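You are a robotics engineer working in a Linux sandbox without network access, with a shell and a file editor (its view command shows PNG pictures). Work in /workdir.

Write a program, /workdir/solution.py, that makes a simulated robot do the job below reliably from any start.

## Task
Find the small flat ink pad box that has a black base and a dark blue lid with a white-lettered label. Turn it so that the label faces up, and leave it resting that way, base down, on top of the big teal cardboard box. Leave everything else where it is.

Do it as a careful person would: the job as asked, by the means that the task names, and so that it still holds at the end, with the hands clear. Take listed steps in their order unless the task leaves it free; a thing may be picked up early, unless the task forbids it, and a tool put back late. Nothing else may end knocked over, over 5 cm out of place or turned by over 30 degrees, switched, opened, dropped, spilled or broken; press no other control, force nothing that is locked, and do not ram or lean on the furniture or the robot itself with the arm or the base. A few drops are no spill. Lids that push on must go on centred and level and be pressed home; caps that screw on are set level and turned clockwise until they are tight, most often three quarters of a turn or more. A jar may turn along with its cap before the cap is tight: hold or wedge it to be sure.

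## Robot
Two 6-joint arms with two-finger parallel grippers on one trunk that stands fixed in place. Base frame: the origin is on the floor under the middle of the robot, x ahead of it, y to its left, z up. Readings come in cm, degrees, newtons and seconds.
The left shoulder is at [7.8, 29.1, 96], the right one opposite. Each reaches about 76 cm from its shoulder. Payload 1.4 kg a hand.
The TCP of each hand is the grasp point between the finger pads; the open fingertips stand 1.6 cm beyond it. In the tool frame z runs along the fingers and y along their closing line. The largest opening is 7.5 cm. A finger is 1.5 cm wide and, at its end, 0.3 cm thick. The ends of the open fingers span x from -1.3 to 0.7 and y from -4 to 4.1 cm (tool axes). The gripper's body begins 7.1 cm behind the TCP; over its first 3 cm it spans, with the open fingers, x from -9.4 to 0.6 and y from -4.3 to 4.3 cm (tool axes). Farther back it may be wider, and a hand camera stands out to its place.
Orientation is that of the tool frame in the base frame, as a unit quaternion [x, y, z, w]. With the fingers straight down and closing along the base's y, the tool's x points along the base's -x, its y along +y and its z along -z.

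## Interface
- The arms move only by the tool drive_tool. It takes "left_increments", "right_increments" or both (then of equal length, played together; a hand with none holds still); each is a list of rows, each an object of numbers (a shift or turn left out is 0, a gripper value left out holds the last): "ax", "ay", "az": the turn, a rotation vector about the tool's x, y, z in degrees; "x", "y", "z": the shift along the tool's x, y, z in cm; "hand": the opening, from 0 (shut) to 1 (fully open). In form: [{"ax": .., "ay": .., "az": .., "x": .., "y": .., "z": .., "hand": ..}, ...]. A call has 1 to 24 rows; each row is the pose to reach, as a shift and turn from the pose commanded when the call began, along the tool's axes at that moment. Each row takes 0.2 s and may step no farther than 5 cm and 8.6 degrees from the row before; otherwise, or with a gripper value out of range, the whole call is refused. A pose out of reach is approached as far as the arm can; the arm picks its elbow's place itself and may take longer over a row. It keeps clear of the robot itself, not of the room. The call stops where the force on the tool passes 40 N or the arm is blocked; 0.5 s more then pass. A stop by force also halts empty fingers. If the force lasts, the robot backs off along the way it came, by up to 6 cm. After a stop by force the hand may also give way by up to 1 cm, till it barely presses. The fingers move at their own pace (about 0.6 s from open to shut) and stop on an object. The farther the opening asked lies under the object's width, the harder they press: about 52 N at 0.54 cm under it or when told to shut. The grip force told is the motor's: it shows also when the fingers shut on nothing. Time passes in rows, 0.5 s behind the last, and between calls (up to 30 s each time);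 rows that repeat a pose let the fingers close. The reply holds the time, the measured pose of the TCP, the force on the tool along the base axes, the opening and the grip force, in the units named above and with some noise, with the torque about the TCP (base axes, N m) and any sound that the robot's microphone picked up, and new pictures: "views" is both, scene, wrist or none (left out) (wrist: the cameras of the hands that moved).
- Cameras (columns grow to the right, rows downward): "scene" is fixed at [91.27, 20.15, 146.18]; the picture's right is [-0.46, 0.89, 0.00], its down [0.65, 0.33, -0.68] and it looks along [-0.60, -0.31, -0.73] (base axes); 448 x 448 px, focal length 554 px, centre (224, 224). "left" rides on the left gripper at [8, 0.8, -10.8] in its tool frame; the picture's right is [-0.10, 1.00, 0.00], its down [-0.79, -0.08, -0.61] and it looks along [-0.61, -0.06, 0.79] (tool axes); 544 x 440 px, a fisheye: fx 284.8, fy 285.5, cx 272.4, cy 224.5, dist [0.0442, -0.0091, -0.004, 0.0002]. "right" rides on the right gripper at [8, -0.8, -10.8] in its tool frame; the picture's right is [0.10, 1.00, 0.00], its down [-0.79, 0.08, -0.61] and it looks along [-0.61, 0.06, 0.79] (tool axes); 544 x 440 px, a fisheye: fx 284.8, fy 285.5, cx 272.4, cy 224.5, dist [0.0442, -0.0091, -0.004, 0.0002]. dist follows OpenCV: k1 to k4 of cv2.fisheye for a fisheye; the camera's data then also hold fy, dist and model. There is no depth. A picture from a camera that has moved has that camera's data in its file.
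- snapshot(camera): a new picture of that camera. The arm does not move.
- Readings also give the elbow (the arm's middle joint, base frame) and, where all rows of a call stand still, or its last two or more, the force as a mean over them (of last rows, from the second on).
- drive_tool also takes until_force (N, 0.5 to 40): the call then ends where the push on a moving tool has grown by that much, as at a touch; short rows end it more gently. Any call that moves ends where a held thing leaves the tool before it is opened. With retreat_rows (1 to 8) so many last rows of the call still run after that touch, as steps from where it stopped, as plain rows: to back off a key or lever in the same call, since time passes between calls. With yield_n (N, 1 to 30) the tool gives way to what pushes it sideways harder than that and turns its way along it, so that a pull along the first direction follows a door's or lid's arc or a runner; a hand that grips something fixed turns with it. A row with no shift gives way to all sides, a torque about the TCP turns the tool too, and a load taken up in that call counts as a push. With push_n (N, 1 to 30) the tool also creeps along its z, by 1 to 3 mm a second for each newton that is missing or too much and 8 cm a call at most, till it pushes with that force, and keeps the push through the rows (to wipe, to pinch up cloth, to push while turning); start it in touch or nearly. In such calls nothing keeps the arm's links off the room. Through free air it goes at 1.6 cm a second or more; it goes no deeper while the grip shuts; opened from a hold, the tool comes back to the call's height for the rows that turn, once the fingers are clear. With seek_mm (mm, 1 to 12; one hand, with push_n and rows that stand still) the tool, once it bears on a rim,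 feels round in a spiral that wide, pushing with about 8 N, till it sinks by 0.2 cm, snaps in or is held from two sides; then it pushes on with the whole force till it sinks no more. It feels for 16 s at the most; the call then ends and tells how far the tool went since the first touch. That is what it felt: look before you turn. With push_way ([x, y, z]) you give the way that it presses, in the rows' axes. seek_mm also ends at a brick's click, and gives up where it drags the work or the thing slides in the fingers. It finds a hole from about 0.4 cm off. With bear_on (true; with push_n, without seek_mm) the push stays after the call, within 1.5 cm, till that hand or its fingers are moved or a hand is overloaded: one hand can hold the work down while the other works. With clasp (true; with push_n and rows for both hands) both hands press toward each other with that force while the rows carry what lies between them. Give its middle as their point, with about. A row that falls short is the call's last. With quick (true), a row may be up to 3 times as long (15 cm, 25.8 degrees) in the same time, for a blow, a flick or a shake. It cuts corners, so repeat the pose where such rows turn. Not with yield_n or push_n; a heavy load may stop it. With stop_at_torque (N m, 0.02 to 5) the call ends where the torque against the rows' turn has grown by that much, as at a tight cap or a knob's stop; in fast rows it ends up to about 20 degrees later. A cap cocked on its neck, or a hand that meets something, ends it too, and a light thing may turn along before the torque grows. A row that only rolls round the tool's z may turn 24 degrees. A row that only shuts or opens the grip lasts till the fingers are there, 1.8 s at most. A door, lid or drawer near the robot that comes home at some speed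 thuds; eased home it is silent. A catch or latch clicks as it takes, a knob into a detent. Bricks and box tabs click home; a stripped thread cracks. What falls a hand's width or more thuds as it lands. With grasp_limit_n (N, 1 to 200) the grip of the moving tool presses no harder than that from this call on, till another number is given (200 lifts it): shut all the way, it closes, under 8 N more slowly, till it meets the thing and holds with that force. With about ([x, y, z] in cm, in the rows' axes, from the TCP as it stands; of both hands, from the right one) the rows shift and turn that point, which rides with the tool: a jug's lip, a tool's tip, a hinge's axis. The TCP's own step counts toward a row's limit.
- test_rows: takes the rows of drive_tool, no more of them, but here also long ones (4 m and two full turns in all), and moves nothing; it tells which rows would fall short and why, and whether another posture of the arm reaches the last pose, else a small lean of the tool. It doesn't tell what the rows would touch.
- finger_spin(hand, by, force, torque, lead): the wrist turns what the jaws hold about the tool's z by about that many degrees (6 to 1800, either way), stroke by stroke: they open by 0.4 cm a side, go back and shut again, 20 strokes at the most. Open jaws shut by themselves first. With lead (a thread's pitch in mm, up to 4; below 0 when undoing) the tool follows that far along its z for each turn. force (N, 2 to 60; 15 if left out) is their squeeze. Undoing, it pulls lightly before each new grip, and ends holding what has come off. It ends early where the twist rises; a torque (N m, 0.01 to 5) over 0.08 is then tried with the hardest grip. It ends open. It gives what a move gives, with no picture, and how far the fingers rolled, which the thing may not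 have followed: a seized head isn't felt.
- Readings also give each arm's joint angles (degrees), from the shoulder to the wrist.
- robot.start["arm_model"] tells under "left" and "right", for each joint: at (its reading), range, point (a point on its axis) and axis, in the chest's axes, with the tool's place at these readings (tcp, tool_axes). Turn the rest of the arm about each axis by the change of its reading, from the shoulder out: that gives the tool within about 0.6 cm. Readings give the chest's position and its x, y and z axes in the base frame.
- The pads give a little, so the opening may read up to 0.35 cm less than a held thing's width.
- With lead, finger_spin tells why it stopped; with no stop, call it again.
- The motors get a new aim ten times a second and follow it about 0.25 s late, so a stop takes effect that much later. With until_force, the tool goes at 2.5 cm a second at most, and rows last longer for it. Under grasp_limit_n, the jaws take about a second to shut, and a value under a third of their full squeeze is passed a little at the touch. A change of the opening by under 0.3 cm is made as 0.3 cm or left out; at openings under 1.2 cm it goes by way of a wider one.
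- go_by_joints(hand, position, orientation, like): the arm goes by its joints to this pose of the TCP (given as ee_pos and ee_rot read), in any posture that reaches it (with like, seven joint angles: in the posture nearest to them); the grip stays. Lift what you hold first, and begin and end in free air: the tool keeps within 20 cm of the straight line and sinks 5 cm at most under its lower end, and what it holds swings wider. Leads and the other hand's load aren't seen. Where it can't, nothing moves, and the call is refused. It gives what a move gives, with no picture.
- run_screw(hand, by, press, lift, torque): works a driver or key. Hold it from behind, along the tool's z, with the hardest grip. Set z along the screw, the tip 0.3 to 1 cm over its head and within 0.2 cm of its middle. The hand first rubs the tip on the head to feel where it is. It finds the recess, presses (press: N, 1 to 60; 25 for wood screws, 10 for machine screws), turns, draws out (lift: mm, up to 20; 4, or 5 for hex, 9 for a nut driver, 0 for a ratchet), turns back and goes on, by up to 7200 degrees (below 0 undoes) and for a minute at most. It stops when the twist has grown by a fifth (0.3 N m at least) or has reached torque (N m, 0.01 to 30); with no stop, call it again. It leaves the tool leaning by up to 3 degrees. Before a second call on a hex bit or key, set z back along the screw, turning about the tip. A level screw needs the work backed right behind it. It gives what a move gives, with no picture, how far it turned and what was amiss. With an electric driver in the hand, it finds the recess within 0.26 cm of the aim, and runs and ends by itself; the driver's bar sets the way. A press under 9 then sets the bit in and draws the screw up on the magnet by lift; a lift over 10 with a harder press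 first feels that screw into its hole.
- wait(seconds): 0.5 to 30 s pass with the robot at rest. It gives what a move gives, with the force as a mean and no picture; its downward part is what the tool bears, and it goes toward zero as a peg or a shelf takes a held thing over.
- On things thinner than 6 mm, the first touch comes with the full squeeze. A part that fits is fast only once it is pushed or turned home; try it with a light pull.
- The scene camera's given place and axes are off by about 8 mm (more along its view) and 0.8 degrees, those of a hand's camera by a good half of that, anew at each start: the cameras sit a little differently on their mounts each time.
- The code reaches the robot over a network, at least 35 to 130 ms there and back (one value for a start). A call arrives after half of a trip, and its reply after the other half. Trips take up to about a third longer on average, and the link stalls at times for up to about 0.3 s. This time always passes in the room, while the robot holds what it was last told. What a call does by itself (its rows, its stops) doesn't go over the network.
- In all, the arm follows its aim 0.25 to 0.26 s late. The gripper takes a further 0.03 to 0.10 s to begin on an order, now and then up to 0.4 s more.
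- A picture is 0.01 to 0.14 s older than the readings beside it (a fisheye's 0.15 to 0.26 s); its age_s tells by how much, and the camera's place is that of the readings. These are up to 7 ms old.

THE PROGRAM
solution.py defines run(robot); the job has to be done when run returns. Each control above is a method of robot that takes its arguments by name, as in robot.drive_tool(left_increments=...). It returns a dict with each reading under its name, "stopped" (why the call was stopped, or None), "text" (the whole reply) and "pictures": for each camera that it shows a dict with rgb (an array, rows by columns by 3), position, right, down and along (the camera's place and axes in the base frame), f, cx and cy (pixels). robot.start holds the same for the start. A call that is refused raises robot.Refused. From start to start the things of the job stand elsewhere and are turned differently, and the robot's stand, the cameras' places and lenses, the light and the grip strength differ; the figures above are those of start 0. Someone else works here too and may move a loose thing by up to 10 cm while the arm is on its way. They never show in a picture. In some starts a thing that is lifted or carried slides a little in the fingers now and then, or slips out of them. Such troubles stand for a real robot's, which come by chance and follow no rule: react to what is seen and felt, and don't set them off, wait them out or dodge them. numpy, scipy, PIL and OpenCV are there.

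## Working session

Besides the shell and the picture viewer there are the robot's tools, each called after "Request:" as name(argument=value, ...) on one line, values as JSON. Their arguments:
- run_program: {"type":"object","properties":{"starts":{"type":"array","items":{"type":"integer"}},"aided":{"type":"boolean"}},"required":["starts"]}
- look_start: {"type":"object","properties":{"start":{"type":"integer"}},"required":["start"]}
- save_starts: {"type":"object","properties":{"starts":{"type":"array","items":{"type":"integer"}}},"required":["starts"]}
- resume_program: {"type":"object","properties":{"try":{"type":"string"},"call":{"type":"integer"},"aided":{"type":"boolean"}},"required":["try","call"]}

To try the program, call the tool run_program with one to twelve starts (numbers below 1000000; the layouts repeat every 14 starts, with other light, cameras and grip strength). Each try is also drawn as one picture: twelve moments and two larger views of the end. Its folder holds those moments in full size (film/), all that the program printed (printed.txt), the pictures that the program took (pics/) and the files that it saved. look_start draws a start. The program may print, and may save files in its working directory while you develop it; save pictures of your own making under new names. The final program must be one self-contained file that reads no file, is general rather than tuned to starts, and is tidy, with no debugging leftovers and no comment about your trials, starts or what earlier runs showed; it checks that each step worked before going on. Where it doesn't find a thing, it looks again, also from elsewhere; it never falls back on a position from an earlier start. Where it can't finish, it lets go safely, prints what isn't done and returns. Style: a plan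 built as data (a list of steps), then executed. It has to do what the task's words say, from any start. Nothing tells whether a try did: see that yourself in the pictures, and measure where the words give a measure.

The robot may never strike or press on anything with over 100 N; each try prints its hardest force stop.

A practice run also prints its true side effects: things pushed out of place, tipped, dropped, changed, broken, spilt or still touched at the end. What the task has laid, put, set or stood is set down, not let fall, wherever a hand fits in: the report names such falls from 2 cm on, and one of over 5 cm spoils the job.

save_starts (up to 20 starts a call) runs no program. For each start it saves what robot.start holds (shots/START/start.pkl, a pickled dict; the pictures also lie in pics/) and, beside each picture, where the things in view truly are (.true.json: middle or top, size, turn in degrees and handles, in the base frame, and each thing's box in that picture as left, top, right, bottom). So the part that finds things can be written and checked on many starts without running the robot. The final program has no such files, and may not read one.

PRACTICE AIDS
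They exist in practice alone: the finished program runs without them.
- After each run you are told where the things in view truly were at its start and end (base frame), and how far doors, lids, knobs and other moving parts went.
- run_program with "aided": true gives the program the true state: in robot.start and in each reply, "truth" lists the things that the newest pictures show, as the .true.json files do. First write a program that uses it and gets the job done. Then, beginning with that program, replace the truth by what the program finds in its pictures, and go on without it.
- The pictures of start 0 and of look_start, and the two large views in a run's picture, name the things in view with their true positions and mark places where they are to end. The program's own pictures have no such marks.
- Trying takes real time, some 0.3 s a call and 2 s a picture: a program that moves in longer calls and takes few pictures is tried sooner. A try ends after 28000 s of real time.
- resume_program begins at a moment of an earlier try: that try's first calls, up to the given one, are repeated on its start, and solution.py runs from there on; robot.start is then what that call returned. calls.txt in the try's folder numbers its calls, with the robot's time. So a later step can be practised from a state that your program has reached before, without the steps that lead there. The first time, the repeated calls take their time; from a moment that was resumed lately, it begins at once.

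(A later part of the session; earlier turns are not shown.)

Request:
run_program(starts=[28,141,142,143,144,145,146,150,152,153], aided=true)

```text
start 28: the program ran to its end; ended at 93 s after 37 calls; force stops 0; side effects: none; picture: runs/017_start28/film.png
truly, at the start (base frame, cm): ink pad case middle [43.4, 12.3, 77.2], turned 135.0 degrees; supply box middle [65.8, -12.1, 79.5], turned 45.0 degrees; ink pad case middle [34.0, 16.9, 75.8], turned 45.0 degrees; clip box middle [46.0, 14.8, 76.7], turned 135.0 degrees; picture card middle [55.5, 33.6, 75.0], turned -35.0 degrees; reading glasses middle [44.2, 46.3, 77.1], turned -25.0 degrees; water jar middle [66.8, 25.8, 81.0], turned 45.0 degrees; paint pot middle [57.9, 41.2, 75.7], turned 45.0 degrees; paint pot middle [59.7, 39.2, 75.7], turned 45.0 degrees; paint pot middle [56.2, 43.2, 75.7], turned 45.0 degrees; paint pot middle [61.4, 37.2, 75.7], turned 45.0 degrees; paint pot middle [54.5, 45.2, 75.7], turned 45.0 degrees; paint pot middle [63.2, 35.2, 75.8], turned 45.0 degrees; paint pot middle [64.8, 33.1, 75.8], turned 45.0 degrees
truly, at the end (base frame, cm): ink pad case middle [64.5, -13.9, 84.8], turned -16.0 degrees; supply box middle [65.7, -12.1, 79.5], turned 45.0 degrees; reading glasses middle [44.2, 46.3, 77.1], turned -25.0 degrees; ink pad case middle [34.0, 16.9, 75.8], turned 45.0 degrees; gooseneck lamp power switch middle [38.4, 56.1, 78.7], turned to -7.0 degrees (shut -7.0, open 7.0); gooseneck lamp middle [49.2, 60.5, 88.8], turned -45.0 degrees; clip box middle [46.0, 14.8, 76.7], turned 135.0 degrees; paint pot middle [54.5, 45.2, 75.7], turned 45.0 degrees; picture card middle [55.5, 33.6, 75.0], turned -35.0 degrees; paint pot middle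 [56.2, 43.2, 75.7], turned 45.0 degrees; number painting middle [64.0, 49.2, 95.3], turned -45.0 degrees
truly, parts that move: gooseneck lamp power switch turns from -7 (shut) to 7 (open) degrees: -7 at the start, -7 to -7 on the way, -7 at the end
....................................................................................................................................................................................................................................................................................................................................................................................................................................................................................................................................................................................................................................................................................................................................................................................................................................................................................................................................................................................................................................................................................................................................................................................................................................................................................................................................................................................................................................................................................................................................................................................................................................................................................................................................................................................................................................................................................................................................................................................................................................................................................................................................................................................................................................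.........................................................................................................................................................................................................................................................................................................................................
calls 37 clock [93.3]

start 141: the program ran to its end; ended at 131 s after 60 calls; force stops 0; side effects: none; picture: runs/017_start141/film.png
truly, at the start (base frame, cm): ink pad case middle [64.4, 13.0, 77.2], turned 90.0 degrees; supply box middle [58.9, -11.8, 79.5], turned -31.0 degrees; ink pad case middle [61.0, 28.0, 75.8], turned 0.0 degrees; clip box middle [68.0, 13.0, 76.7], turned 90.0 degrees
truly, at the end (base frame, cm): ink pad case middle [58.8, -11.9, 84.8], turned -138.0 degrees; supply box middle [58.7, -12.2, 79.5], turned -31.0 degrees
truly, parts that move: gooseneck lamp power switch turns from -7 (shut) to 7 (open) degrees: -7 at the start, -7 to -7 on the way, -7 at the end
............................................................................................................................................................................................................................................................................................................................................................................................................................................................................................................................................................................................................................................................................................................................................................................................................................................................................................................................................................................................................................................................................................................................................................................................................................................................................................................................................................................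................................................................................................................................................................................................................................................................................................................................................................................................................................................................................................................................................................................................................................................................................................................................................................................................................................................................................................................................................................................................................................................................................................................................................................................................
calls 60 clock [131.4]

start 142: the program ran to its end; ended at 76 s after 33 calls; force stops 0; side effects: none; picture: runs/017_start142/film.png
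truly, at the start (base frame, cm): ink pad case middle [65.4, 9.6, 77.2], turned 45.0 degrees; supply box middle [47.4, -7.7, 79.5], turned -107.0 degrees; kraft gift box middle [46.0, -33.2, 76.5], turned -135.0 degrees; filled resin mould middle [55.9, -24.7, 75.8], turned -135.0 degrees; wooden plaque middle [37.5, -42.4, 75.6], turned -135.0 degrees; filled resin mould middle [62.2, -18.4, 75.8], turned -135.0 degrees; separated paint bottle middle [45.6, -45.6, 80.0], turned -135.0 degrees; ink pad case middle [67.8, 16.9, 75.8], turned -45.0 degrees; clip box middle [67.9, 7.1, 76.7], turned 45.0 degrees; separated paint bottle middle [52.3, -45.2, 80.0], turned -135.0 degrees; gift box lid middle [30.1, -52.0, 76.0], turned -135.0 degrees
truly, at the end (base frame, cm): ink pad case middle [48.1, -7.2, 84.8], turned -71.0 degrees; supply box middle [47.5, -7.7, 79.5], turned -107.0 degrees; wooden plaque middle [37.5, -42.4, 75.6], turned -135.0 degrees; gift box lid middle [30.1, -52.0, 76.0], turned -135.0 degrees; separated paint bottle middle [45.6, -45.6, 80.0], turned -135.0 degrees; kraft gift box middle [46.0, -33.2, 76.5], turned -135.0 degrees; badge front middle [20.5, -60.1, 75.4], turned -135.0 degrees; wooden rosette middle [35.4, -58.0, 75.4], turned -135.0 degrees; separated paint bottle middle [52.3, -45.2, 80.0], turned -135.0 degrees; badge front middle [24.8, -64.3, 75.4], turned -135.0 degrees; badge back middle [14.9, -65.8, 75.3], turned -135.0 degrees; badge front middle [29.0, -68.6, 75.4], turned -135.0 degrees; badge back middle [19.1, -70.0, 75.3], turned -135.0 degrees; filled resin mould middle [55.9, -24.7, 75.8], turned -135.0 degrees; glue gun trigger middle [48.0, -67.8, 84.2], slid to -0.0 (shut 0.0, open 1.4)
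truly, parts that move: glue gun trigger slides from 0 (shut) to 14 (open) mm: -0 at the start, -0 to -0 on the way, -0 at the end
.............................................................................................................................................................................................................................................................................................................................................................................................................................................................................................................................................................................................................................................................................................................................................................................................................................................................................................................................................................................................................................................................................................................................................................................................................................................................................................................................................................................................................................................................................................................................................................................................................................................................................................................................................................................................................................................................................................................................................................................................................................................................................................................................................................................................................................................................................................................................................................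................................................................................................................................................................................................................
calls 33 clock [75.5]

start 143: the program ran to its end; ended at 80 s after 39 calls; force stops 0; side effects: none; picture: runs/017_start143/film.png
truly, at the start (base frame, cm): ink pad case middle [61.8, -1.0, 77.2], turned 45.0 degrees; supply box middle [51.2, -7.6, 79.5], turned 158.0 degrees; filled resin mould middle [52.3, -35.4, 75.8], turned -135.0 degrees; kraft gift box middle [42.4, -43.8, 76.5], turned -135.0 degrees; filled resin mould middle [58.7, -29.0, 75.8], turned -135.0 degrees; clip box middle [64.3, -3.5, 76.7], turned 45.0 degrees
truly, at the end (base frame, cm): ink pad case middle [49.1, -7.3, 84.8], turned 169.0 degrees; supply box middle [51.1, -7.8, 79.5], turned 157.0 degrees; wooden plaque middle [33.9, -53.0, 75.6], turned -135.0 degrees; kraft gift box middle [42.4, -43.8, 76.5], turned -135.0 degrees; separated paint bottle middle [42.1, -56.2, 80.0], turned -135.0 degrees; gift box lid middle [26.5, -62.6, 76.0], turned -135.0 degrees; separated paint bottle middle [48.8, -55.9, 80.0], turned -135.0 degrees; filled resin mould middle [52.3, -35.4, 75.8], turned -135.0 degrees; wooden rosette middle [31.8, -68.6, 75.4], turned -135.0 degrees; badge front middle [17.0, -70.7, 75.4], turned -135.0 degrees
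................................................................................................................................................................................................................................................................................................................................................................................................................................................................................................................................................................................................................................................................................................................................................................................................................................................................................................................................................................................................................................................................................................................................................................................................................................................................................................................................................................................................................................................................................................................................................................................................................................................................................................................................................................................................................................................................................................................................................................................................................................................................................................................................................................................................................................................................................................................................................................................................................................................................................................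.............................................................................
calls 39 clock [80.3]

start 144: the program ran to its end; ended at 79 s after 34 calls; force stops 0; side effects: none; picture: runs/017_start144/film.png
truly, at the start (base frame, cm): ink pad case middle [65.4, 9.6, 77.2], turned 45.0 degrees; supply box middle [57.6, -3.9, 79.5], turned 53.0 degrees; kraft gift box middle [46.0, -33.2, 76.5], turned -135.0 degrees; filled resin mould middle [55.9, -24.7, 75.8], turned -135.0 degrees; wooden plaque middle [37.5, -42.4, 75.6], turned -135.0 degrees; filled resin mould middle [62.2, -18.4, 75.8], turned -135.0 degrees; separated paint bottle middle [45.6, -45.6, 80.0], turned -135.0 degrees; separated paint bottle middle [52.3, -45.3, 80.0], turned -135.0 degrees
truly, at the end (base frame, cm): ink pad case middle [59.5, -2.2, 84.8], turned -174.0 degrees; supply box middle [57.4, -3.9, 79.5], turned 54.0 degrees; gift box lid middle [30.1, -52.0, 76.0], turned -135.0 degrees; wooden plaque middle [37.5, -42.4, 75.6], turned -135.0 degrees; separated paint bottle middle [45.6, -45.6, 80.0], turned -135.0 degrees; kraft gift box middle [46.0, -33.2, 76.5], turned -135.0 degrees; badge front middle [20.5, -60.1, 75.4], turned -135.0 degrees; wooden rosette middle [35.4, -58.0, 75.4], turned -135.0 degrees; separated paint bottle middle [52.3, -45.3, 80.0], turned -135.0 degrees; badge front middle [24.7, -64.3, 75.4], turned -135.0 degrees; badge back middle [14.8, -65.8, 75.3], turned -135.0 degrees; badge front middle [29.0, -68.6, 75.4], turned -135.0 degrees; badge back middle [19.1, -70.0, 75.3], turned -135.0 degrees; filled resin mould middle [55.9, -24.7, 75.8], turned -135.0 degrees; glue gun base power switch middle [45.1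, -64.9, 76.6], turned to -7.0 degrees (shut -7.0, open 7.0)
truly, parts that move: glue gun base power switch turns from -7 (shut) to 7 (open) degrees: -7 at the start, -7 to -7 on the way, -7 at the end
..................................................................................................................................................................................................................................................................................................................................................................................................................................................................................................................................................................................................................................................................................................................................................................................................................................................................................................................................................................................................................................................................................................................................................................................................................................................................................................................................................................................................................................................................................................................................................................................................................................................................................................................................................................................................................................................................................................................................................................................................................................................................................................................................................................................................................................................................................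...........................................................................................................................................................................................................................................................................................
calls 34 clock [79.3]

start 145: the program ran to its end; ended at 132 s after 60 calls; force stops 0; side effects: none; picture: runs/017_start145/film.png
truly, at the start (base frame, cm): ink pad case middle [65.4, 2.5, 77.2], turned 45.0 degrees; supply box middle [52.5, -18.2, 79.5], turned 62.0 degrees; kraft gift box middle [46.0, -40.3, 76.5], turned -135.0 degrees; filled resin mould middle [55.9, -31.8, 75.8], turned -135.0 degrees; filled resin mould middle [62.2, -25.5, 75.8], turned -135.0 degrees; wooden plaque middle [37.5, -49.5, 75.6], turned -135.0 degrees; separated paint bottle middle [45.6, -52.7, 80.0], turned -135.0 degrees; separated paint bottle middle [52.3, -52.3, 80.0], turned -135.0 degrees; clip box middle [67.9, 0.0, 76.7], turned 45.0 degrees; paint dish middle [72.5, -27.9, 75.5], turned -45.0 degrees; gift box lid middle [30.1, -59.0, 76.0], turned -135.0 degrees; ink pad case middle [70.6, 12.6, 75.8], turned -45.0 degrees
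truly, at the end (base frame, cm): ink pad case middle [53.2, -18.1, 84.8], turned -10.0 degrees; supply box middle [52.5, -18.2, 79.5], turned 62.0 degrees; wooden plaque middle [37.5, -49.5, 75.6], turned -135.0 degrees; gift box lid middle [30.1, -59.0, 76.0], turned -135.0 degrees; kraft gift box middle [46.0, -40.3, 76.5], turned -135.0 degrees; separated paint bottle middle [45.6, -52.7, 80.0], turned -135.0 degrees; separated paint bottle middle [52.3, -52.3, 80.0], turned -135.0 degrees; badge front middle [20.5, -67.2, 75.4], turned -135.0 degrees; wooden rosette middle [35.4, -65.1, 75.4], turned -135.0 degrees; filled resin mould middle [55.9, -31.8, 75.8], turned -135.0 degrees
truly, parts that move: resin lamp power switch turns from -7 (shut) to 7 (open) degrees: -7 at the start, -7 to -7 on the way, -7 at the end; resin lamp start button slides from 0 (shut) to 2 (open) mm: -0 at the start, -0 to -0 on the way, -0 at the end
....................................................................................................................................................................................................................................................................................................................................................................................................................................................................................................................................................................................................................................................................................................................................................................................................................................................................................................................................................................................................................................................................................................................................................................................................................................................................................................................................................................................................................................................................................................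........................................................................................................................................................................................................................................................................................................................................................................................................................................................................................................................................................................................................................................................................................................................................................................................................................................................................................................................................................................................................................................................................
calls 60 clock [132.1]

start 146: the program ran to its end; ended at 75 s after 34 calls; force stops 0; side effects: none; picture: runs/017_start146/film.png
truly, at the start (base frame, cm): ink pad case middle [65.4, 9.6, 77.2], turned 45.0 degrees; supply box middle [44.3, -1.3, 79.5], turned 110.0 degrees; kraft gift box middle [46.0, -33.2, 76.5], turned -135.0 degrees; clip box middle [67.9, 7.1, 76.7], turned 45.0 degrees; ink pad case middle [68.0, 17.1, 75.8], turned -45.0 degrees; filled resin mould middle [55.9, -24.7, 75.8], turned -135.0 degrees; wooden plaque middle [37.5, -42.4, 75.6], turned -135.0 degrees
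truly, at the end (base frame, cm): ink pad case middle [44.8, -1.8, 84.8], turned -57.0 degrees; supply box middle [44.4, -1.3, 79.5], turned 110.0 degrees; gift box lid middle [30.1, -52.0, 76.0], turned -135.0 degrees; wooden plaque middle [37.5, -42.4, 75.6], turned -135.0 degrees; separated paint bottle middle [45.6, -45.6, 80.0], turned -135.0 degrees; badge front middle [20.5, -60.1, 75.4], turned -135.0 degrees; kraft gift box middle [46.0, -33.2, 76.5], turned -135.0 degrees; wooden rosette middle [35.4, -58.0, 75.4], turned -135.0 degrees; badge front middle [24.8, -64.3, 75.4], turned -135.0 degrees; separated paint bottle middle [52.3, -45.2, 80.0], turned -135.0 degrees; badge back middle [14.9, -65.8, 75.3], turned -135.0 degrees; badge front middle [29.0, -68.6, 75.4], turned -135.0 degrees; badge back middle [19.1, -70.0, 75.3], turned -135.0 degrees; glue gun trigger middle [48.0, -67.8, 84.2], slid to -0.0 (shut 0.0, open 1.4)
truly, parts that move: glue gun trigger slides from 0 (shut) to 14 (open) mm: -0 at the start, -0 to -0 on the way, -0 at the end
..............................................................................................................................................................................................................................................................................................................................................................................................................................................................................................................................................................................................................................................................................................................................................................................................................................................................................................................................................................................................................................................................................................................................................................................................................................................................................................................................................................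...............................................................................................................................................................................................................................................................................................................................................................................................................................................................................................................................................................................................................................................................................................................................................................................................................................................................................................................................................................................................................................................................................................................................................................................................................
calls 34 clock [74.5]

start 150: the program ran to its end; ended at 77 s after 35 calls; force stops 0; side effects: none; picture: runs/017_start150/film.png
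truly, at the start (base frame, cm): ink pad case middle [61.8, 6.1, 77.2], turned 45.0 degrees; supply box middle [50.5, -1.8, 79.5], turned -86.0 degrees; kraft gift box middle [42.4, -36.8, 76.5], turned -135.0 degrees; filled resin mould middle [52.3, -28.3, 75.8], turned -135.0 degrees; filled resin mould middle [58.7, -21.9, 75.8], turned -135.0 degrees; wooden plaque middle [33.9, -46.0, 75.6], turned -135.0 degrees; separated paint bottle middle [42.1, -49.1, 80.0], turned -135.0 degrees; clip box middle [64.3, 3.5, 76.7], turned 45.0 degrees; separated paint bottle middle [48.8, -48.8, 80.0], turned -135.0 degrees
truly, at the end (base frame, cm): ink pad case middle [50.5, -2.9, 84.8], turned -63.0 degrees; supply box middle [50.3, -2.7, 79.5], turned -89.0 degrees; wooden plaque middle [33.9, -46.0, 75.6], turned -135.0 degrees; gift box lid middle [26.5, -55.5, 76.0], turned -135.0 degrees; separated paint bottle middle [42.1, -49.1, 80.0], turned -135.0 degrees; kraft gift box middle [42.4, -36.8, 76.5], turned -135.0 degrees; separated paint bottle middle [48.8, -48.8, 80.0], turned -135.0 degrees; wooden rosette middle [31.8, -61.5, 75.4], turned -135.0 degrees; badge front middle [17.0, -63.6, 75.4], turned -135.0 degrees; filled resin mould middle [52.3, -28.3, 75.8], turned -135.0 degrees; badge front middle [21.2, -67.9, 75.4], turned -135.0 degrees; badge back middle [11.3, -69.3, 75.3], turned -135.0 degrees
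................................................................................................................................................................................................................................................................................................................................................................................................................................................................................................................................................................................................................................................................................................................................................................................................................................................................................................................................................................................................................................................................................................................................................................................................................................................................................................................................................................................................................................................................................................................................................................................................................................................................................................................................................................................................................................................................................................................................................................................................................................................................................................................................................................................................................................................................................................................................................................................................................................................................................................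.............................................................................
calls 35 clock [77.4]

start 152: the program ran to its end; ended at 79 s after 34 calls; force stops 0; side effects: none; picture: runs/017_start152/film.png
truly, at the start (base frame, cm): ink pad case middle [65.4, 2.5, 77.2], turned 45.0 degrees; supply box middle [49.6, -15.1, 79.5], turned 143.0 degrees; kraft gift box middle [46.0, -40.3, 76.5], turned -135.0 degrees; filled resin mould middle [55.9, -31.8, 75.8], turned -135.0 degrees; wooden plaque middle [37.5, -49.5, 75.6], turned -135.0 degrees; filled resin mould middle [62.2, -25.5, 75.8], turned -135.0 degrees; separated paint bottle middle [45.6, -52.7, 80.0], turned -135.0 degrees; separated paint bottle middle [52.3, -52.3, 80.0], turned -135.0 degrees; gift box lid middle [30.1, -59.0, 76.0], turned -135.0 degrees; clip box middle [67.9, 0.0, 76.7], turned 45.0 degrees
truly, at the end (base frame, cm): ink pad case middle [48.7, -15.0, 84.8], turned -74.0 degrees; supply box middle [49.6, -15.1, 79.5], turned 143.0 degrees; wooden plaque middle [37.5, -49.5, 75.6], turned -135.0 degrees; gift box lid middle [30.1, -59.0, 76.0], turned -135.0 degrees; kraft gift box middle [46.0, -40.3, 76.5], turned -135.0 degrees; separated paint bottle middle [45.6, -52.7, 80.0], turned -135.0 degrees; badge front middle [20.5, -67.2, 75.4], turned -135.0 degrees; separated paint bottle middle [52.3, -52.3, 80.0], turned -135.0 degrees; wooden rosette middle [35.4, -65.1, 75.4], turned -135.0 degrees; filled resin mould middle [55.9, -31.8, 75.8], turned -135.0 degrees
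................................................................................................................................................................................................................................................................................................................................................................................................................................................................................................................................................................................................................................................................................................................................................................................................................................................................................................................................................................................................................................................................................................................................................................................................................................................................................................................................................................................................................................................................................................................................................................................................................................................................................................................................................................................................................................................................................................................................................................................................................................................................................................................................................................................................................................................................................................................................................................................................................................................................................................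.............................................................................
calls 34 clock [78.8]

start 153: the program ran to its end; ended at 77 s after 32 calls; force stops 0; side effects: none; picture: runs/017_start153/film.png
truly, at the start (base frame, cm): ink pad case middle [61.8, 6.1, 77.2], turned 45.0 degrees; supply box middle [44.7, -0.7, 79.5], turned -119.0 degrees; kraft gift box middle [42.4, -36.8, 76.5], turned -135.0 degrees; filled resin mould middle [52.3, -28.3, 75.8], turned -135.0 degrees; filled resin mould middle [58.7, -21.9, 75.8], turned -135.0 degrees; wooden plaque middle [33.9, -46.0, 75.6], turned -135.0 degrees; clip box middle [64.3, 3.5, 76.7], turned 45.0 degrees; separated paint bottle middle [42.1, -49.1, 80.0], turned -135.0 degrees; separated paint bottle middle [48.8, -48.8, 80.0], turned -135.0 degrees
truly, at the end (base frame, cm): ink pad case middle [45.2, -1.2, 84.8], turned -60.0 degrees; supply box middle [44.7, -0.6, 79.5], turned -119.0 degrees; wooden plaque middle [33.9, -46.0, 75.6], turned -135.0 degrees; gift box lid middle [26.5, -55.5, 76.0], turned -135.0 degrees; separated paint bottle middle [42.1, -49.1, 80.0], turned -135.0 degrees; kraft gift box middle [42.4, -36.8, 76.5], turned -135.0 degrees; separated paint bottle middle [48.8, -48.8, 80.0], turned -135.0 degrees; wooden rosette middle [31.8, -61.5, 75.4], turned -135.0 degrees; badge front middle [17.0, -63.6, 75.4], turned -135.0 degrees; filled resin mould middle [52.3, -28.3, 75.8], turned -135.0 degrees; badge front middle [21.2, -67.9, 75.4], turned -135.0 degrees; badge back middle [11.3, -69.3, 75.3], turned -135.0 degrees
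................................................................................................................................................................................................................................................................................................................................................................................................................................................................................................................................................................................................................................................................................................................................................................................................................................................................................................................................................................................................................................................................................................................................................................................................................................................................................................................................................................................................................................................................................................................................................................................................................................................................................................................................................................................................................................................................................................................................................................................................................................................................................................................................................................................................................................................................................................................................................................................................................................................................................................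.............................................................................
calls 32 clock [77.2]
```

```bash
cd /workdir; ls runs | tail -20; grep Could runs/017*/printed.txt; cat dev/build.sh
```

```text
015_start7000
015_start7002
015_start7009
015_start8408
015_start8411
016_start9802
016_start9807
016_start9809
016_start9812
016_start9813
017_start141
017_start142
017_start143
017_start144
017_start145
017_start146
017_start150
017_start152
017_start153
017_start28
#!/bin/bash
cd /workdir
python - "$@" <<'P'
import glob,sys
s='\n\n'.join(open(f).read().strip('\n')+'\n' for f in sorted(glob.glob('src/p*.py')))
if 'dev' in sys.argv: s+=open('src/debug.py').read()
open('solution.py','w').write(s)
P
python -c "import sys;sys.dont_write_bytecode=True;import solution"; wc -l solution.py
```

```bash
cd /workdir; dev/build.sh; sed -n 1,420p solution.py
```

```text
1238 solution.py
"""Turn the dark blue ink pad label up and leave it on top of the teal box.

The job goes in rounds. Each round looks for the box and the pad, builds a list of steps for
one transfer of the pad, and executes it. The pad is held by its ends with slanted fingers, so
a quarter turn of the hand lays it flat. Where one hand cannot both fetch it and reach the box,
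the pad is first laid on a bare spot of the table. The arms' readings are only roughly right,
so every close move is steered by the hand's own camera. Lengths are in cm, angles in degrees,
and poses are 4 x 4 matrices or arrays of them.
"""
import itertools
from collections import namedtuple

import cv2
import numpy as np
from numpy.lib.stride_tricks import sliding_window_view
from scipy.optimize import least_squares
from scipy.spatial.transform import Rotation

X, Y, UP = np.eye(3)
SIGNS = np.array(list(itertools.product((-1.0, 1.0), repeat=3)))

# The things, about their middles. The pad's z is the way its label faces.
PAD_HALF = np.array([3.1, 2.2, 0.85])
LID = (np.array([-3.11, -2.18, -0.05]), np.array([3.11, 2.18, 0.85]))
BASE = (np.array([-2.95, -2.08, -0.85]), np.array([2.95, 2.08, -0.05]))
EDGE_TILT = 83.0  # The lid is wider than the base, so on an edge the pad leans back.
BOX_HALF = np.array([7.5, 5.0, 4.5])
USUAL_TABLE_HEIGHT = 75.0

# The gripper, in the tool frame. A finger's rim is listed as (x, thickness, z).
FULL_OPENING = 7.5
CAMERA_IN_TOOL = np.array([8.6, 0.0, -11.6])
FRONT_RIM = np.array([[0.65, 2.7, -5.5], [0.65, 1.99, -4.0], [0.65, 1.4, -2.7],
                      [0.65, 0.82, -1.3], [0.65, 0.55, 0.0], [0.65, 0.28, 1.6]])
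BACK_RIM = np.array([[-0.55, 0.28, 1.6], [-1.8, 0.55, 0.0], [-2.9, 0.82, -1.3], [-4.0, 1.4, -2.7],
                     [-5.3, 1.99, -4.0], [-7.5, 2.4, -5.0], [-9.8, 2.7, -5.5]])
FINGER_OUTLINE = np.array([*FRONT_RIM[[1, 3, 4, 5]], [0.65, 0, 1.6], [-0.52, 0, 1.6],
                           [-2.19, 0, -0.5], [-4.16, 0, -3.6]])


class Setback(Exception):
    """A step did not work out; the round begins anew."""


# ---------------------------------------------------------------- geometry

def unit(v):
    return v / np.linalg.norm(v, axis=-1, keepdims=True)


def frame(position, axes=np.eye(3)):
    position = np.asarray(position, float)
    pose = np.zeros(np.broadcast_shapes(position.shape[:-1], axes.shape[:-2]) + (4, 4))
    pose[..., :3, :3], pose[..., :3, 3], pose[..., 3, 3] = axes, position, 1.0
    return pose


def turned(vector):
    """The turn by a rotation vector."""
    vector = np.asarray(vector, float)
    axes = Rotation.from_rotvec(vector.reshape(-1, 3), degrees=True).as_matrix()
    return frame(np.zeros(3), axes.reshape(vector.shape[:-1] + (3, 3)))


def spin(axis, angles):
    return turned(np.multiply.outer(angles, axis))


def turn_of(pose):
    return Rotation.from_matrix(pose[..., :3, :3]).as_rotvec(degrees=True)


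def place_of(pose):
    return pose[..., :3, 3]


def inverse(pose):
    axes = np.swapaxes(pose[..., :3, :3], -1, -2)
    return frame(-(axes @ pose[..., :3, 3:])[..., 0], axes)


def carried(pose, points):
    """Points of a body, brought to where the pose puts them."""
    return points @ np.swapaxes(pose[..., :3, :3], -1, -2) + pose[..., None, :3, 3]


def nudged(pose, step):
    """The pose shifted by step[:3] and turned about its own origin by step[3:], in outer axes."""
    return frame(place_of(pose) + step[..., :3], (turned(step[..., 3:]) @ pose)[..., :3, :3])


def gap_between(a, b):
    """The distance and the angle between two poses."""
    change = inverse(a) @ b
    return np.linalg.norm(place_of(change), axis=-1), np.linalg.norm(turn_of(change), axis=-1)


def foot_of(pose, half):
    """The height of a box's lowest corner."""
    return pose[..., 2, 3] - np.abs(pose[..., 2, :3]) @ half


def distance_to_box(points, pose, half):
    beyond = np.abs((points - place_of(pose)) @ pose[:3, :3]) - half
    return np.linalg.norm(np.maximum(beyond, 0), axis=-1) + np.minimum(beyond.max(-1), 0)


def ray_depths(origin, rays, poses, low, high):
    """How far each ray goes till it meets a box, for each pose of the box; inf for a miss."""
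    back = inverse(poses)
    start = carried(back, origin[None])[:, 0].astype(np.float32)
    near, far = 0.0, np.inf
    for axis in range(3):
        way = back[:, axis, :3].astype(np.float32) @ rays.T.astype(np.float32) + 1e-9
        a, b = ((np.float32(end[axis]) - start[:, axis, None]) / way for end in (low, high))
        near, far = np.maximum(near, np.minimum(a, b)), np.minimum(far, np.maximum(a, b))
    return np.where(near < far, near, np.inf)


def rounded_box(low, high, radius):
    """The corner points of a box with rounded edges."""
    centres = np.where(SIGNS > 0, high - radius, low + radius)
    ways = unit((SIGNS[1:] + 1) / 2)
    return np.unique((centres[:, None] + radius * SIGNS[:, None] * ways).reshape(-1, 3), axis=0)


def on_fingers(points, opening):
    """Points of one finger, put on both fingers at this opening."""
    return [(points + Y * opening / 2) * [1, side, 1] for side in (-1, 1)]


# ---------------------------------------------------------------- the arms

SIDES = {"left": 1, "right": -1}
SHOULDER = np.array([6.0, 30.0, 96.0])
SHOULDER_OFFSET, UPPER_ARM, FOREARM, WRIST_LINK = 2.0, 26.4, 25.22, 7.4
WRIST_IN_TOOL = np.array([-4.4, 0.0, -16.63])
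# Joints: turn of the base, shoulder, bend of the elbow, wrist pitch, wrist yaw, roll.
LOWEST_JOINTS = np.array([-148, -88, 0, -74, -88, -118])
HIGHEST_JOINTS = np.array([148, 118, 161, 102, 88, 118])
LONGEST_SPAN = 50.8  # From shoulder to wrist; a straighter elbow could snap through.


def shoulder_of(name):
    return SHOULDER * [1, SIDES[name], 1]


def within_reach(places):
    nearest = np.hypot(places[..., 0] - SHOULDER[0], np.abs(places[..., 1]) - SHOULDER[1])
    return (places[..., 0] > 20) & (nearest < 80)


def joints_at(name, tools):
    """The joint angles for each tool pose, and the slack left to the nearest limit.

    A pose that is too far is drawn in. The slack is in degrees, and a centimetre of spare
    reach counts as six.
    """
    wrist = carried(tools, WRIST_IN_TOOL[None])[..., 0, :] - shoulder_of(name)
    turn = np.arctan2(wrist[..., 1], wrist[..., 0])
    cos, sin = np.cos(turn)[..., None], np.sin(turn)[..., None]
    out = cos * tools[..., 0, :3] + sin * tools[..., 1, :3]
    aside = cos * tools[..., 1, :3] - sin * tools[..., 0, :3]
    yaw = np.arcsin(np.clip(aside[..., 2], -1, 1))
    roll = np.arctan2(aside[..., 0], aside[..., 1])
    pitch = np.arctan2(out[..., 2], tools[..., 2, 2]) % (2 * np.pi)
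    far = np.hypot(wrist[..., 0], wrist[..., 1]) - SHOULDER_OFFSET - WRIST_LINK * np.sin(pitch)
    high = wrist[..., 2] - WRIST_LINK * np.cos(pitch)
    span = np.hypot(far, high)
    bend = np.arccos(np.clip((np.minimum(span, LONGEST_SPAN) ** 2 - UPPER_ARM ** 2 - FOREARM ** 2)
                             / (2 * UPPER_ARM * FOREARM), -1, 1))
    lift = np.arctan2(far, high) - np.arctan2(FOREARM * np.sin(bend),
                                              UPPER_ARM + FOREARM * np.cos(bend))
    joints = np.degrees(np.stack([turn, lift, bend, pitch - lift - bend, yaw, roll], -1))
    slack = np.minimum(joints - LOWEST_JOINTS, HIGHEST_JOINTS - joints).min(-1)
    return joints, np.minimum(slack, 6 * (LONGEST_SPAN - span))


def tool_at(name, joints):
    turn, lift, bend, pitch, yaw, roll = np.moveaxis(joints, -1, 0)
    return (frame(shoulder_of(name)) @ spin(UP, turn) @ frame(SHOULDER_OFFSET * X)
            @ spin(Y, lift) @ frame(UPPER_ARM * UP) @ spin(Y, bend) @ frame(FOREARM * UP)
            @ spin(Y, pitch) @ frame(WRIST_LINK * UP) @ spin(X, -yaw) @ spin(UP, roll)
            @ frame(-WRIST_IN_TOOL))


def aimed(heading, tilt):
    """The tool's axes with the fingers tilted from straight down towards a heading."""
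    return spin(UP, heading) @ spin(Y, 180 - np.asarray(tilt))


# ---------------------------------------------------------------- pictures

def sample(image, pixels):
    pixels = pixels.astype(np.float32)
    return cv2.remap(image, pixels[..., 0], pixels[..., 1], cv2.INTER_LINEAR,
                     borderMode=cv2.BORDER_REPLICATE)


def camera_pose(picture):
    axes = np.stack([picture[name] for name in ("right", "down", "along")], axis=1)
    return frame(picture["position"], Rotation.from_matrix(axes).as_matrix())


class View:
    """A picture, the camera that took it, and maps of the colours that matter."""

    def __init__(self, picture, pose=None):
        self.pose = camera_pose(picture) if pose is None else pose
        self.focal = np.array([picture["f"], picture.get("fy", picture["f"])])
        self.centre = np.array([picture["cx"], picture["cy"]]) - 0.5
        self.fisheye = [*picture["dist"][::-1], 1] if picture.get("model") == "fisheye" else None
        self.rgb = cv2.GaussianBlur(np.asarray(picture["rgb"], np.float32), (0, 0), 0.6)
        r, g, b = np.moveaxis(self.rgb, 2, 0)
        self.blue = np.minimum((b - r) / (b + r + 20), 1.6 * (b - g) / (b + g + 20))
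        self.teal = np.minimum((g - r) / (g + r + 20), 0.4 - 2 * (b - g) / (b + g + 20))
        self.wood = (r - b > 0.2 * r + 6) & (g > 0.42 * r) & (g < 1.02 * r) & (g > b)
        # Teal is darker than wood; brightened, it is as good a gauge of the light.
        self.value = self.rgb.max(2) * np.where(self.teal > 0.14, 1.45, 1).astype(np.float32)
        self.seen = np.ones(r.shape, np.uint8)
        if self.fisheye:
            rows, columns = np.indices(r.shape)
            self.seen[np.hypot(columns - self.centre[0], rows - self.centre[1])
                      > 1.04 * self.focal[0]] = 0

    @property
    def origin(self):
        return place_of(self.pose)

    def scale_at(self, places):
        """Pixels to the centimetre at these places."""
        return self.focal[0] / np.linalg.norm(places - self.origin, axis=-1)

    def project(self, points):
        local = (points - self.origin) @ self.pose[:3, :3]
        if not self.fisheye:
            return local[..., :2] / np.maximum(local[..., 2:], 1e-3) * self.focal + self.centre
        radius = np.linalg.norm(local[..., :2], axis=-1, keepdims=True) + 1e-9
        angle = np.arctan2(radius, local[..., 2:])
        bent = angle * np.polyval(self.fisheye, np.minimum(angle, 1.3) ** 2)
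        return local[..., :2] * bent / radius * self.focal + self.centre

    def rays(self, pixels):
        flat = (pixels - self.centre) / self.focal
        bent = np.linalg.norm(flat, axis=-1, keepdims=True) + 1e-9
        angle = bent if self.fisheye else np.arctan(bent)
        for _ in range(6 if self.fisheye else 0):
            angle = bent / np.polyval(self.fisheye, angle ** 2)
        local = np.concatenate([flat * np.sin(angle) / bent, np.cos(angle)], -1)
        return local @ self.pose[:3, :3].T

    def shows(self, pixels, border=0):
        size = np.array(self.seen.shape[::-1]) - 1
        inside = ((pixels >= border) & (pixels <= size - border)).all(-1)
        column, row = np.moveaxis(np.clip(pixels, 0, size).round().astype(int), -1, 0)
        return inside & (self.seen[row, column] > 0)

    def hide(self, outline):
        outline = outline.round().astype(np.int32)
        cv2.fillPoly(self.seen, [outline], 0)
        cv2.polylines(self.seen, [outline], True, 0, 3)

    def hide_pad(self, pad):
        self.hide(cv2.convexHull(self.project(carried(pad, PAD_POINTS)).astype(np.float32)))

    def hide_gripper(self, tool, opening):
        for finger in on_fingers(np.vstack([FRONT_RIM[0], FINGER_OUTLINE]), opening):
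            outline = self.project(carried(tool, finger))
            self.hide(np.vstack([outline, outline[[-1, 0]] + [0, 60]]))
        self.seen[int(self.project(carried(tool, FRONT_RIM[:1] * [1, 0, 1]))[0, 1]):] = 0

    def light(self, pixels):
        return np.percentile(sample(self.value, pixels[None]), 80) + 1

    def black(self, pixels):
        """How black each pixel is, against the light at the given pixels."""
        shade = self.value / self.light(pixels)
        warmth = (self.rgb[..., 0] - self.rgb[..., 2]) / (self.value + 30)
        return np.clip(np.minimum((0.8 - shade) / 0.25, (0.3 - warmth) / 0.15), 0, 1)


def camera_mount(picture, tool):
    """Where a hand's camera truly sits in the tool frame, from the outline of its open fingers."""
    view = View(picture, inverse(tool) @ camera_pose(picture))
    points, ways = [], []
    for side, corners in zip((-1, 1), on_fingers(FINGER_OUTLINE, FULL_OPENING)):
        for a, b, count in zip(corners, corners[1:], (12, 6, 8, 2, 6, 8, 8)):
            points.append(a + np.outer((np.arange(count) + 0.5) / count, b - a))
            ways.append(np.tile(side * unit(b - a), (count, 1)))
    points, ways = np.vstack(points), np.vstack(ways)
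    normals = unit(view.project(points + 0.01 * ways) - view.project(points))[:, ::-1] * [-1, 1]

    across, along = np.arange(-1.2, 1.21, 0.08), np.arange(-2.0, 2.01, 0.2)
    shifts = np.stack(np.meshgrid(across, across, along), -1).reshape(-1, 3) @ view.pose[:3, :3].T
    pixels = view.project(points - shifts[:, None])
    level = np.log(cv2.GaussianBlur(view.rgb, (0, 0), 1.2) + 20)
    contrast = (sample(level, pixels + 2 * normals) - sample(level, pixels - 2 * normals)).max(2)
    shift = shifts[np.argmax(np.clip(contrast, -0.3, 0.4).mean(1))]

    for reach in (4, 2):
        steps = np.arange(-reach - 1, reach + 1.01, 0.25)
        pixels = view.project(points - shift)
        profile = sample(view.rgb, pixels[:, None] + steps[:, None] * normals[:, None])
        slope = np.linalg.norm(profile[:, 8:] - profile[:, :-8], axis=2)
        weight = np.maximum(slope - 0.7 * slope.max(1, keepdims=True), 0) + 1e-9
        edges = pixels + (weight @ steps[4:-4] / weight.sum(1))[:, None] * normals
        clear = slope.max(1) > 12
        fit = least_squares(lambda s: ((view.project(points - s) - edges) * normals).sum(1) * clear,
                            shift, loss="cauchy", f_scale=0.7)
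        shift = fit.x
    return frame(shift) @ view.pose, np.mean(clear & (np.abs(fit.fun) < 1.0))


# ---------------------------------------------------------------- finding things

Sighting = namedtuple("Sighting", "score pose")
PAD_RESTS = np.array([*spin(X, [0, 25, 55, EDGE_TILT, 125, 155, 180]), *spin(Y, [35, 83, 145])])
LID_POINTS = rounded_box(*LID, 0.2)
PAD_POINTS = np.vstack([LID_POINTS, rounded_box(*BASE, 0.2)])
BOX_POINTS = SIGNS * BOX_HALF
UNIT_GRID = np.array(list(itertools.product(np.linspace(-0.9, 0.9, 7), repeat=3)))


def blobs(view, colour, seed_levels, least_pixels):
    """Filled masks of the patches of a colour, each cut at a share of its own strength."""
    found = []
    for seed_level in seed_levels:
        seeds = ((colour > seed_level) & (view.seen > 0)).astype(np.uint8)
        count, labels, stats, _ = cv2.connectedComponentsWithStats(seeds)
        for k in sorted(range(1, count), key=lambda k: -stats[k, cv2.CC_STAT_AREA])[:12]:
            seed = labels == k
            if seed.sum() < least_pixels or any(mask[seed].mean() > 0.3 for mask in found):
                continue
            wide = (colour > 0.45 * np.median(colour[seed])) & (view.seen > 0)
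            parts = cv2.connectedComponents(wide.astype(np.uint8))[1]
            part = (parts == np.bincount(parts[seed & wide]).argmax()).astype(np.uint8)
            contours = cv2.findContours(part, cv2.RETR_EXTERNAL, cv2.CHAIN_APPROX_SIMPLE)[0]
            found.append(cv2.drawContours(part, contours, -1, 1, -1).astype(np.float32))
    return found


def pixels_round(view, pixel, radius, count):
    steps = np.linspace(-radius, radius, count)
    pixels = np.stack(np.meshgrid(steps, steps), -1).reshape(-1, 2)
    pixels = pixel + pixels[np.linalg.norm(pixels, axis=1) <= radius]
    return pixels[view.shows(pixels)]


def centre_of(mask):
    return np.argwhere(mask > 0).mean(0)[::-1]


def on_level(view, pixel, heights):
    """Where a pixel's ray comes down to these heights."""
    ray = view.rays(pixel)
    return view.origin + np.multiply.outer((heights - view.origin[2]) / min(ray[2], -0.05), ray)


def climb(score, pose, view, stride, rounds):
    """Pattern search for the best place and heading of an upright or resting thing."""
    sight = unit(place_of(pose) - view.origin)
    across = unit(np.cross(sight, view.pose[:3, 1]))
    ways = np.zeros((4, 6))
    ways[:3, :3], ways[3, 5] = [across, np.cross(sight, across), 3 * sight], 12
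    ways = np.vstack([np.zeros(6), ways, -ways, ways[1:3].sum(0), -ways[1:3].sum(0)])
    for _ in range(rounds):
        trials = nudged(pose, stride * ways)
        scores = score(trials)
        pose = trials[np.argmax(scores)]
        stride *= 0.6 if np.argmax(scores) == 0 else 1
        if stride < 0.04:
            break
    return Sighting(scores.max(), pose)


def match_pad(view, mask, supports):
    """The resting poses of the pad that explain a blue patch best, and how well they do."""
    middle = centre_of(mask)
    distance = np.linalg.norm(on_level(view, middle, np.mean(supports) + 1.5) - view.origin)
    pixels = pixels_round(view, middle, 7.5 * view.focal[0] / distance, 64)
    rays = view.rays(pixels)
    blue = sample(mask, pixels[None])[0]
    black = sample(view.black(pixels), pixels[None])[0] * (1 - blue)
    outside = mask.sum() * (distance * 63 / 15 / view.focal[0]) ** 2 - blue.sum()

    def parts(poses):
        lid, base = (ray_depths(view.origin, rays, poses, *part) for part in (LID, BASE))
        return (lid < base).astype(np.float32), (base < lid).astype(np.float32)

    def score(poses):
        lid, base = parts(poses)
        agreed = lid @ blue + 0.6 * base @ black
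        claimed = lid @ (1 - blue) + blue.sum() + max(outside, 0) + 0.6 * base.sum(1) + 1
        floating = np.abs(foot_of(poses, PAD_HALF)[:, None] - supports).min(1)
        return agreed / claimed - 0.006 * floating ** 2

    starts = []
    for support, rest in itertools.product(supports, PAD_RESTS):
        poses = spin(UP, np.arange(0, 360, 15)) @ rest
        poses[:, :3, 3] = on_level(view, middle, support - foot_of(rest, PAD_HALF))
        lid = parts(poses)[0] + 1e-6
        drawn = lid @ pixels / lid.sum(1, keepdims=True)
        poses[:, :3, 3] = [on_level(view, 2 * middle - at, poses[0, 2, 3]) for at in drawn]
        scores = score(poses)
        starts += [Sighting(scores[k], poses[k]) for k in np.argsort(-scores)[:2]]
    starts.sort(key=lambda s: -s.score)
    return [climb(score, start.pose, view, 0.4, 24) for start in starts[:7]]


def paleness(view, mask, radius):
    """Zero for a dark blue patch with black beside it, and more for lighter blue things."""
    light = view.light(pixels_round(view, centre_of(mask), radius, 32))
    rim = cv2.dilate(mask, np.ones((7, 7))) > cv2.dilate(mask, np.ones((3, 3)))
    return (2.0 * max(np.median(view.rgb[mask > 0, 1]) / light - 0.52, 0)
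            + 0.4 * max(np.percentile(view.value[rim], 10) / light - 0.5, 0))


def pad_sightings(view, table, box):
    """The poses in which blue patches could be the pad, best first."""
    found = []
```

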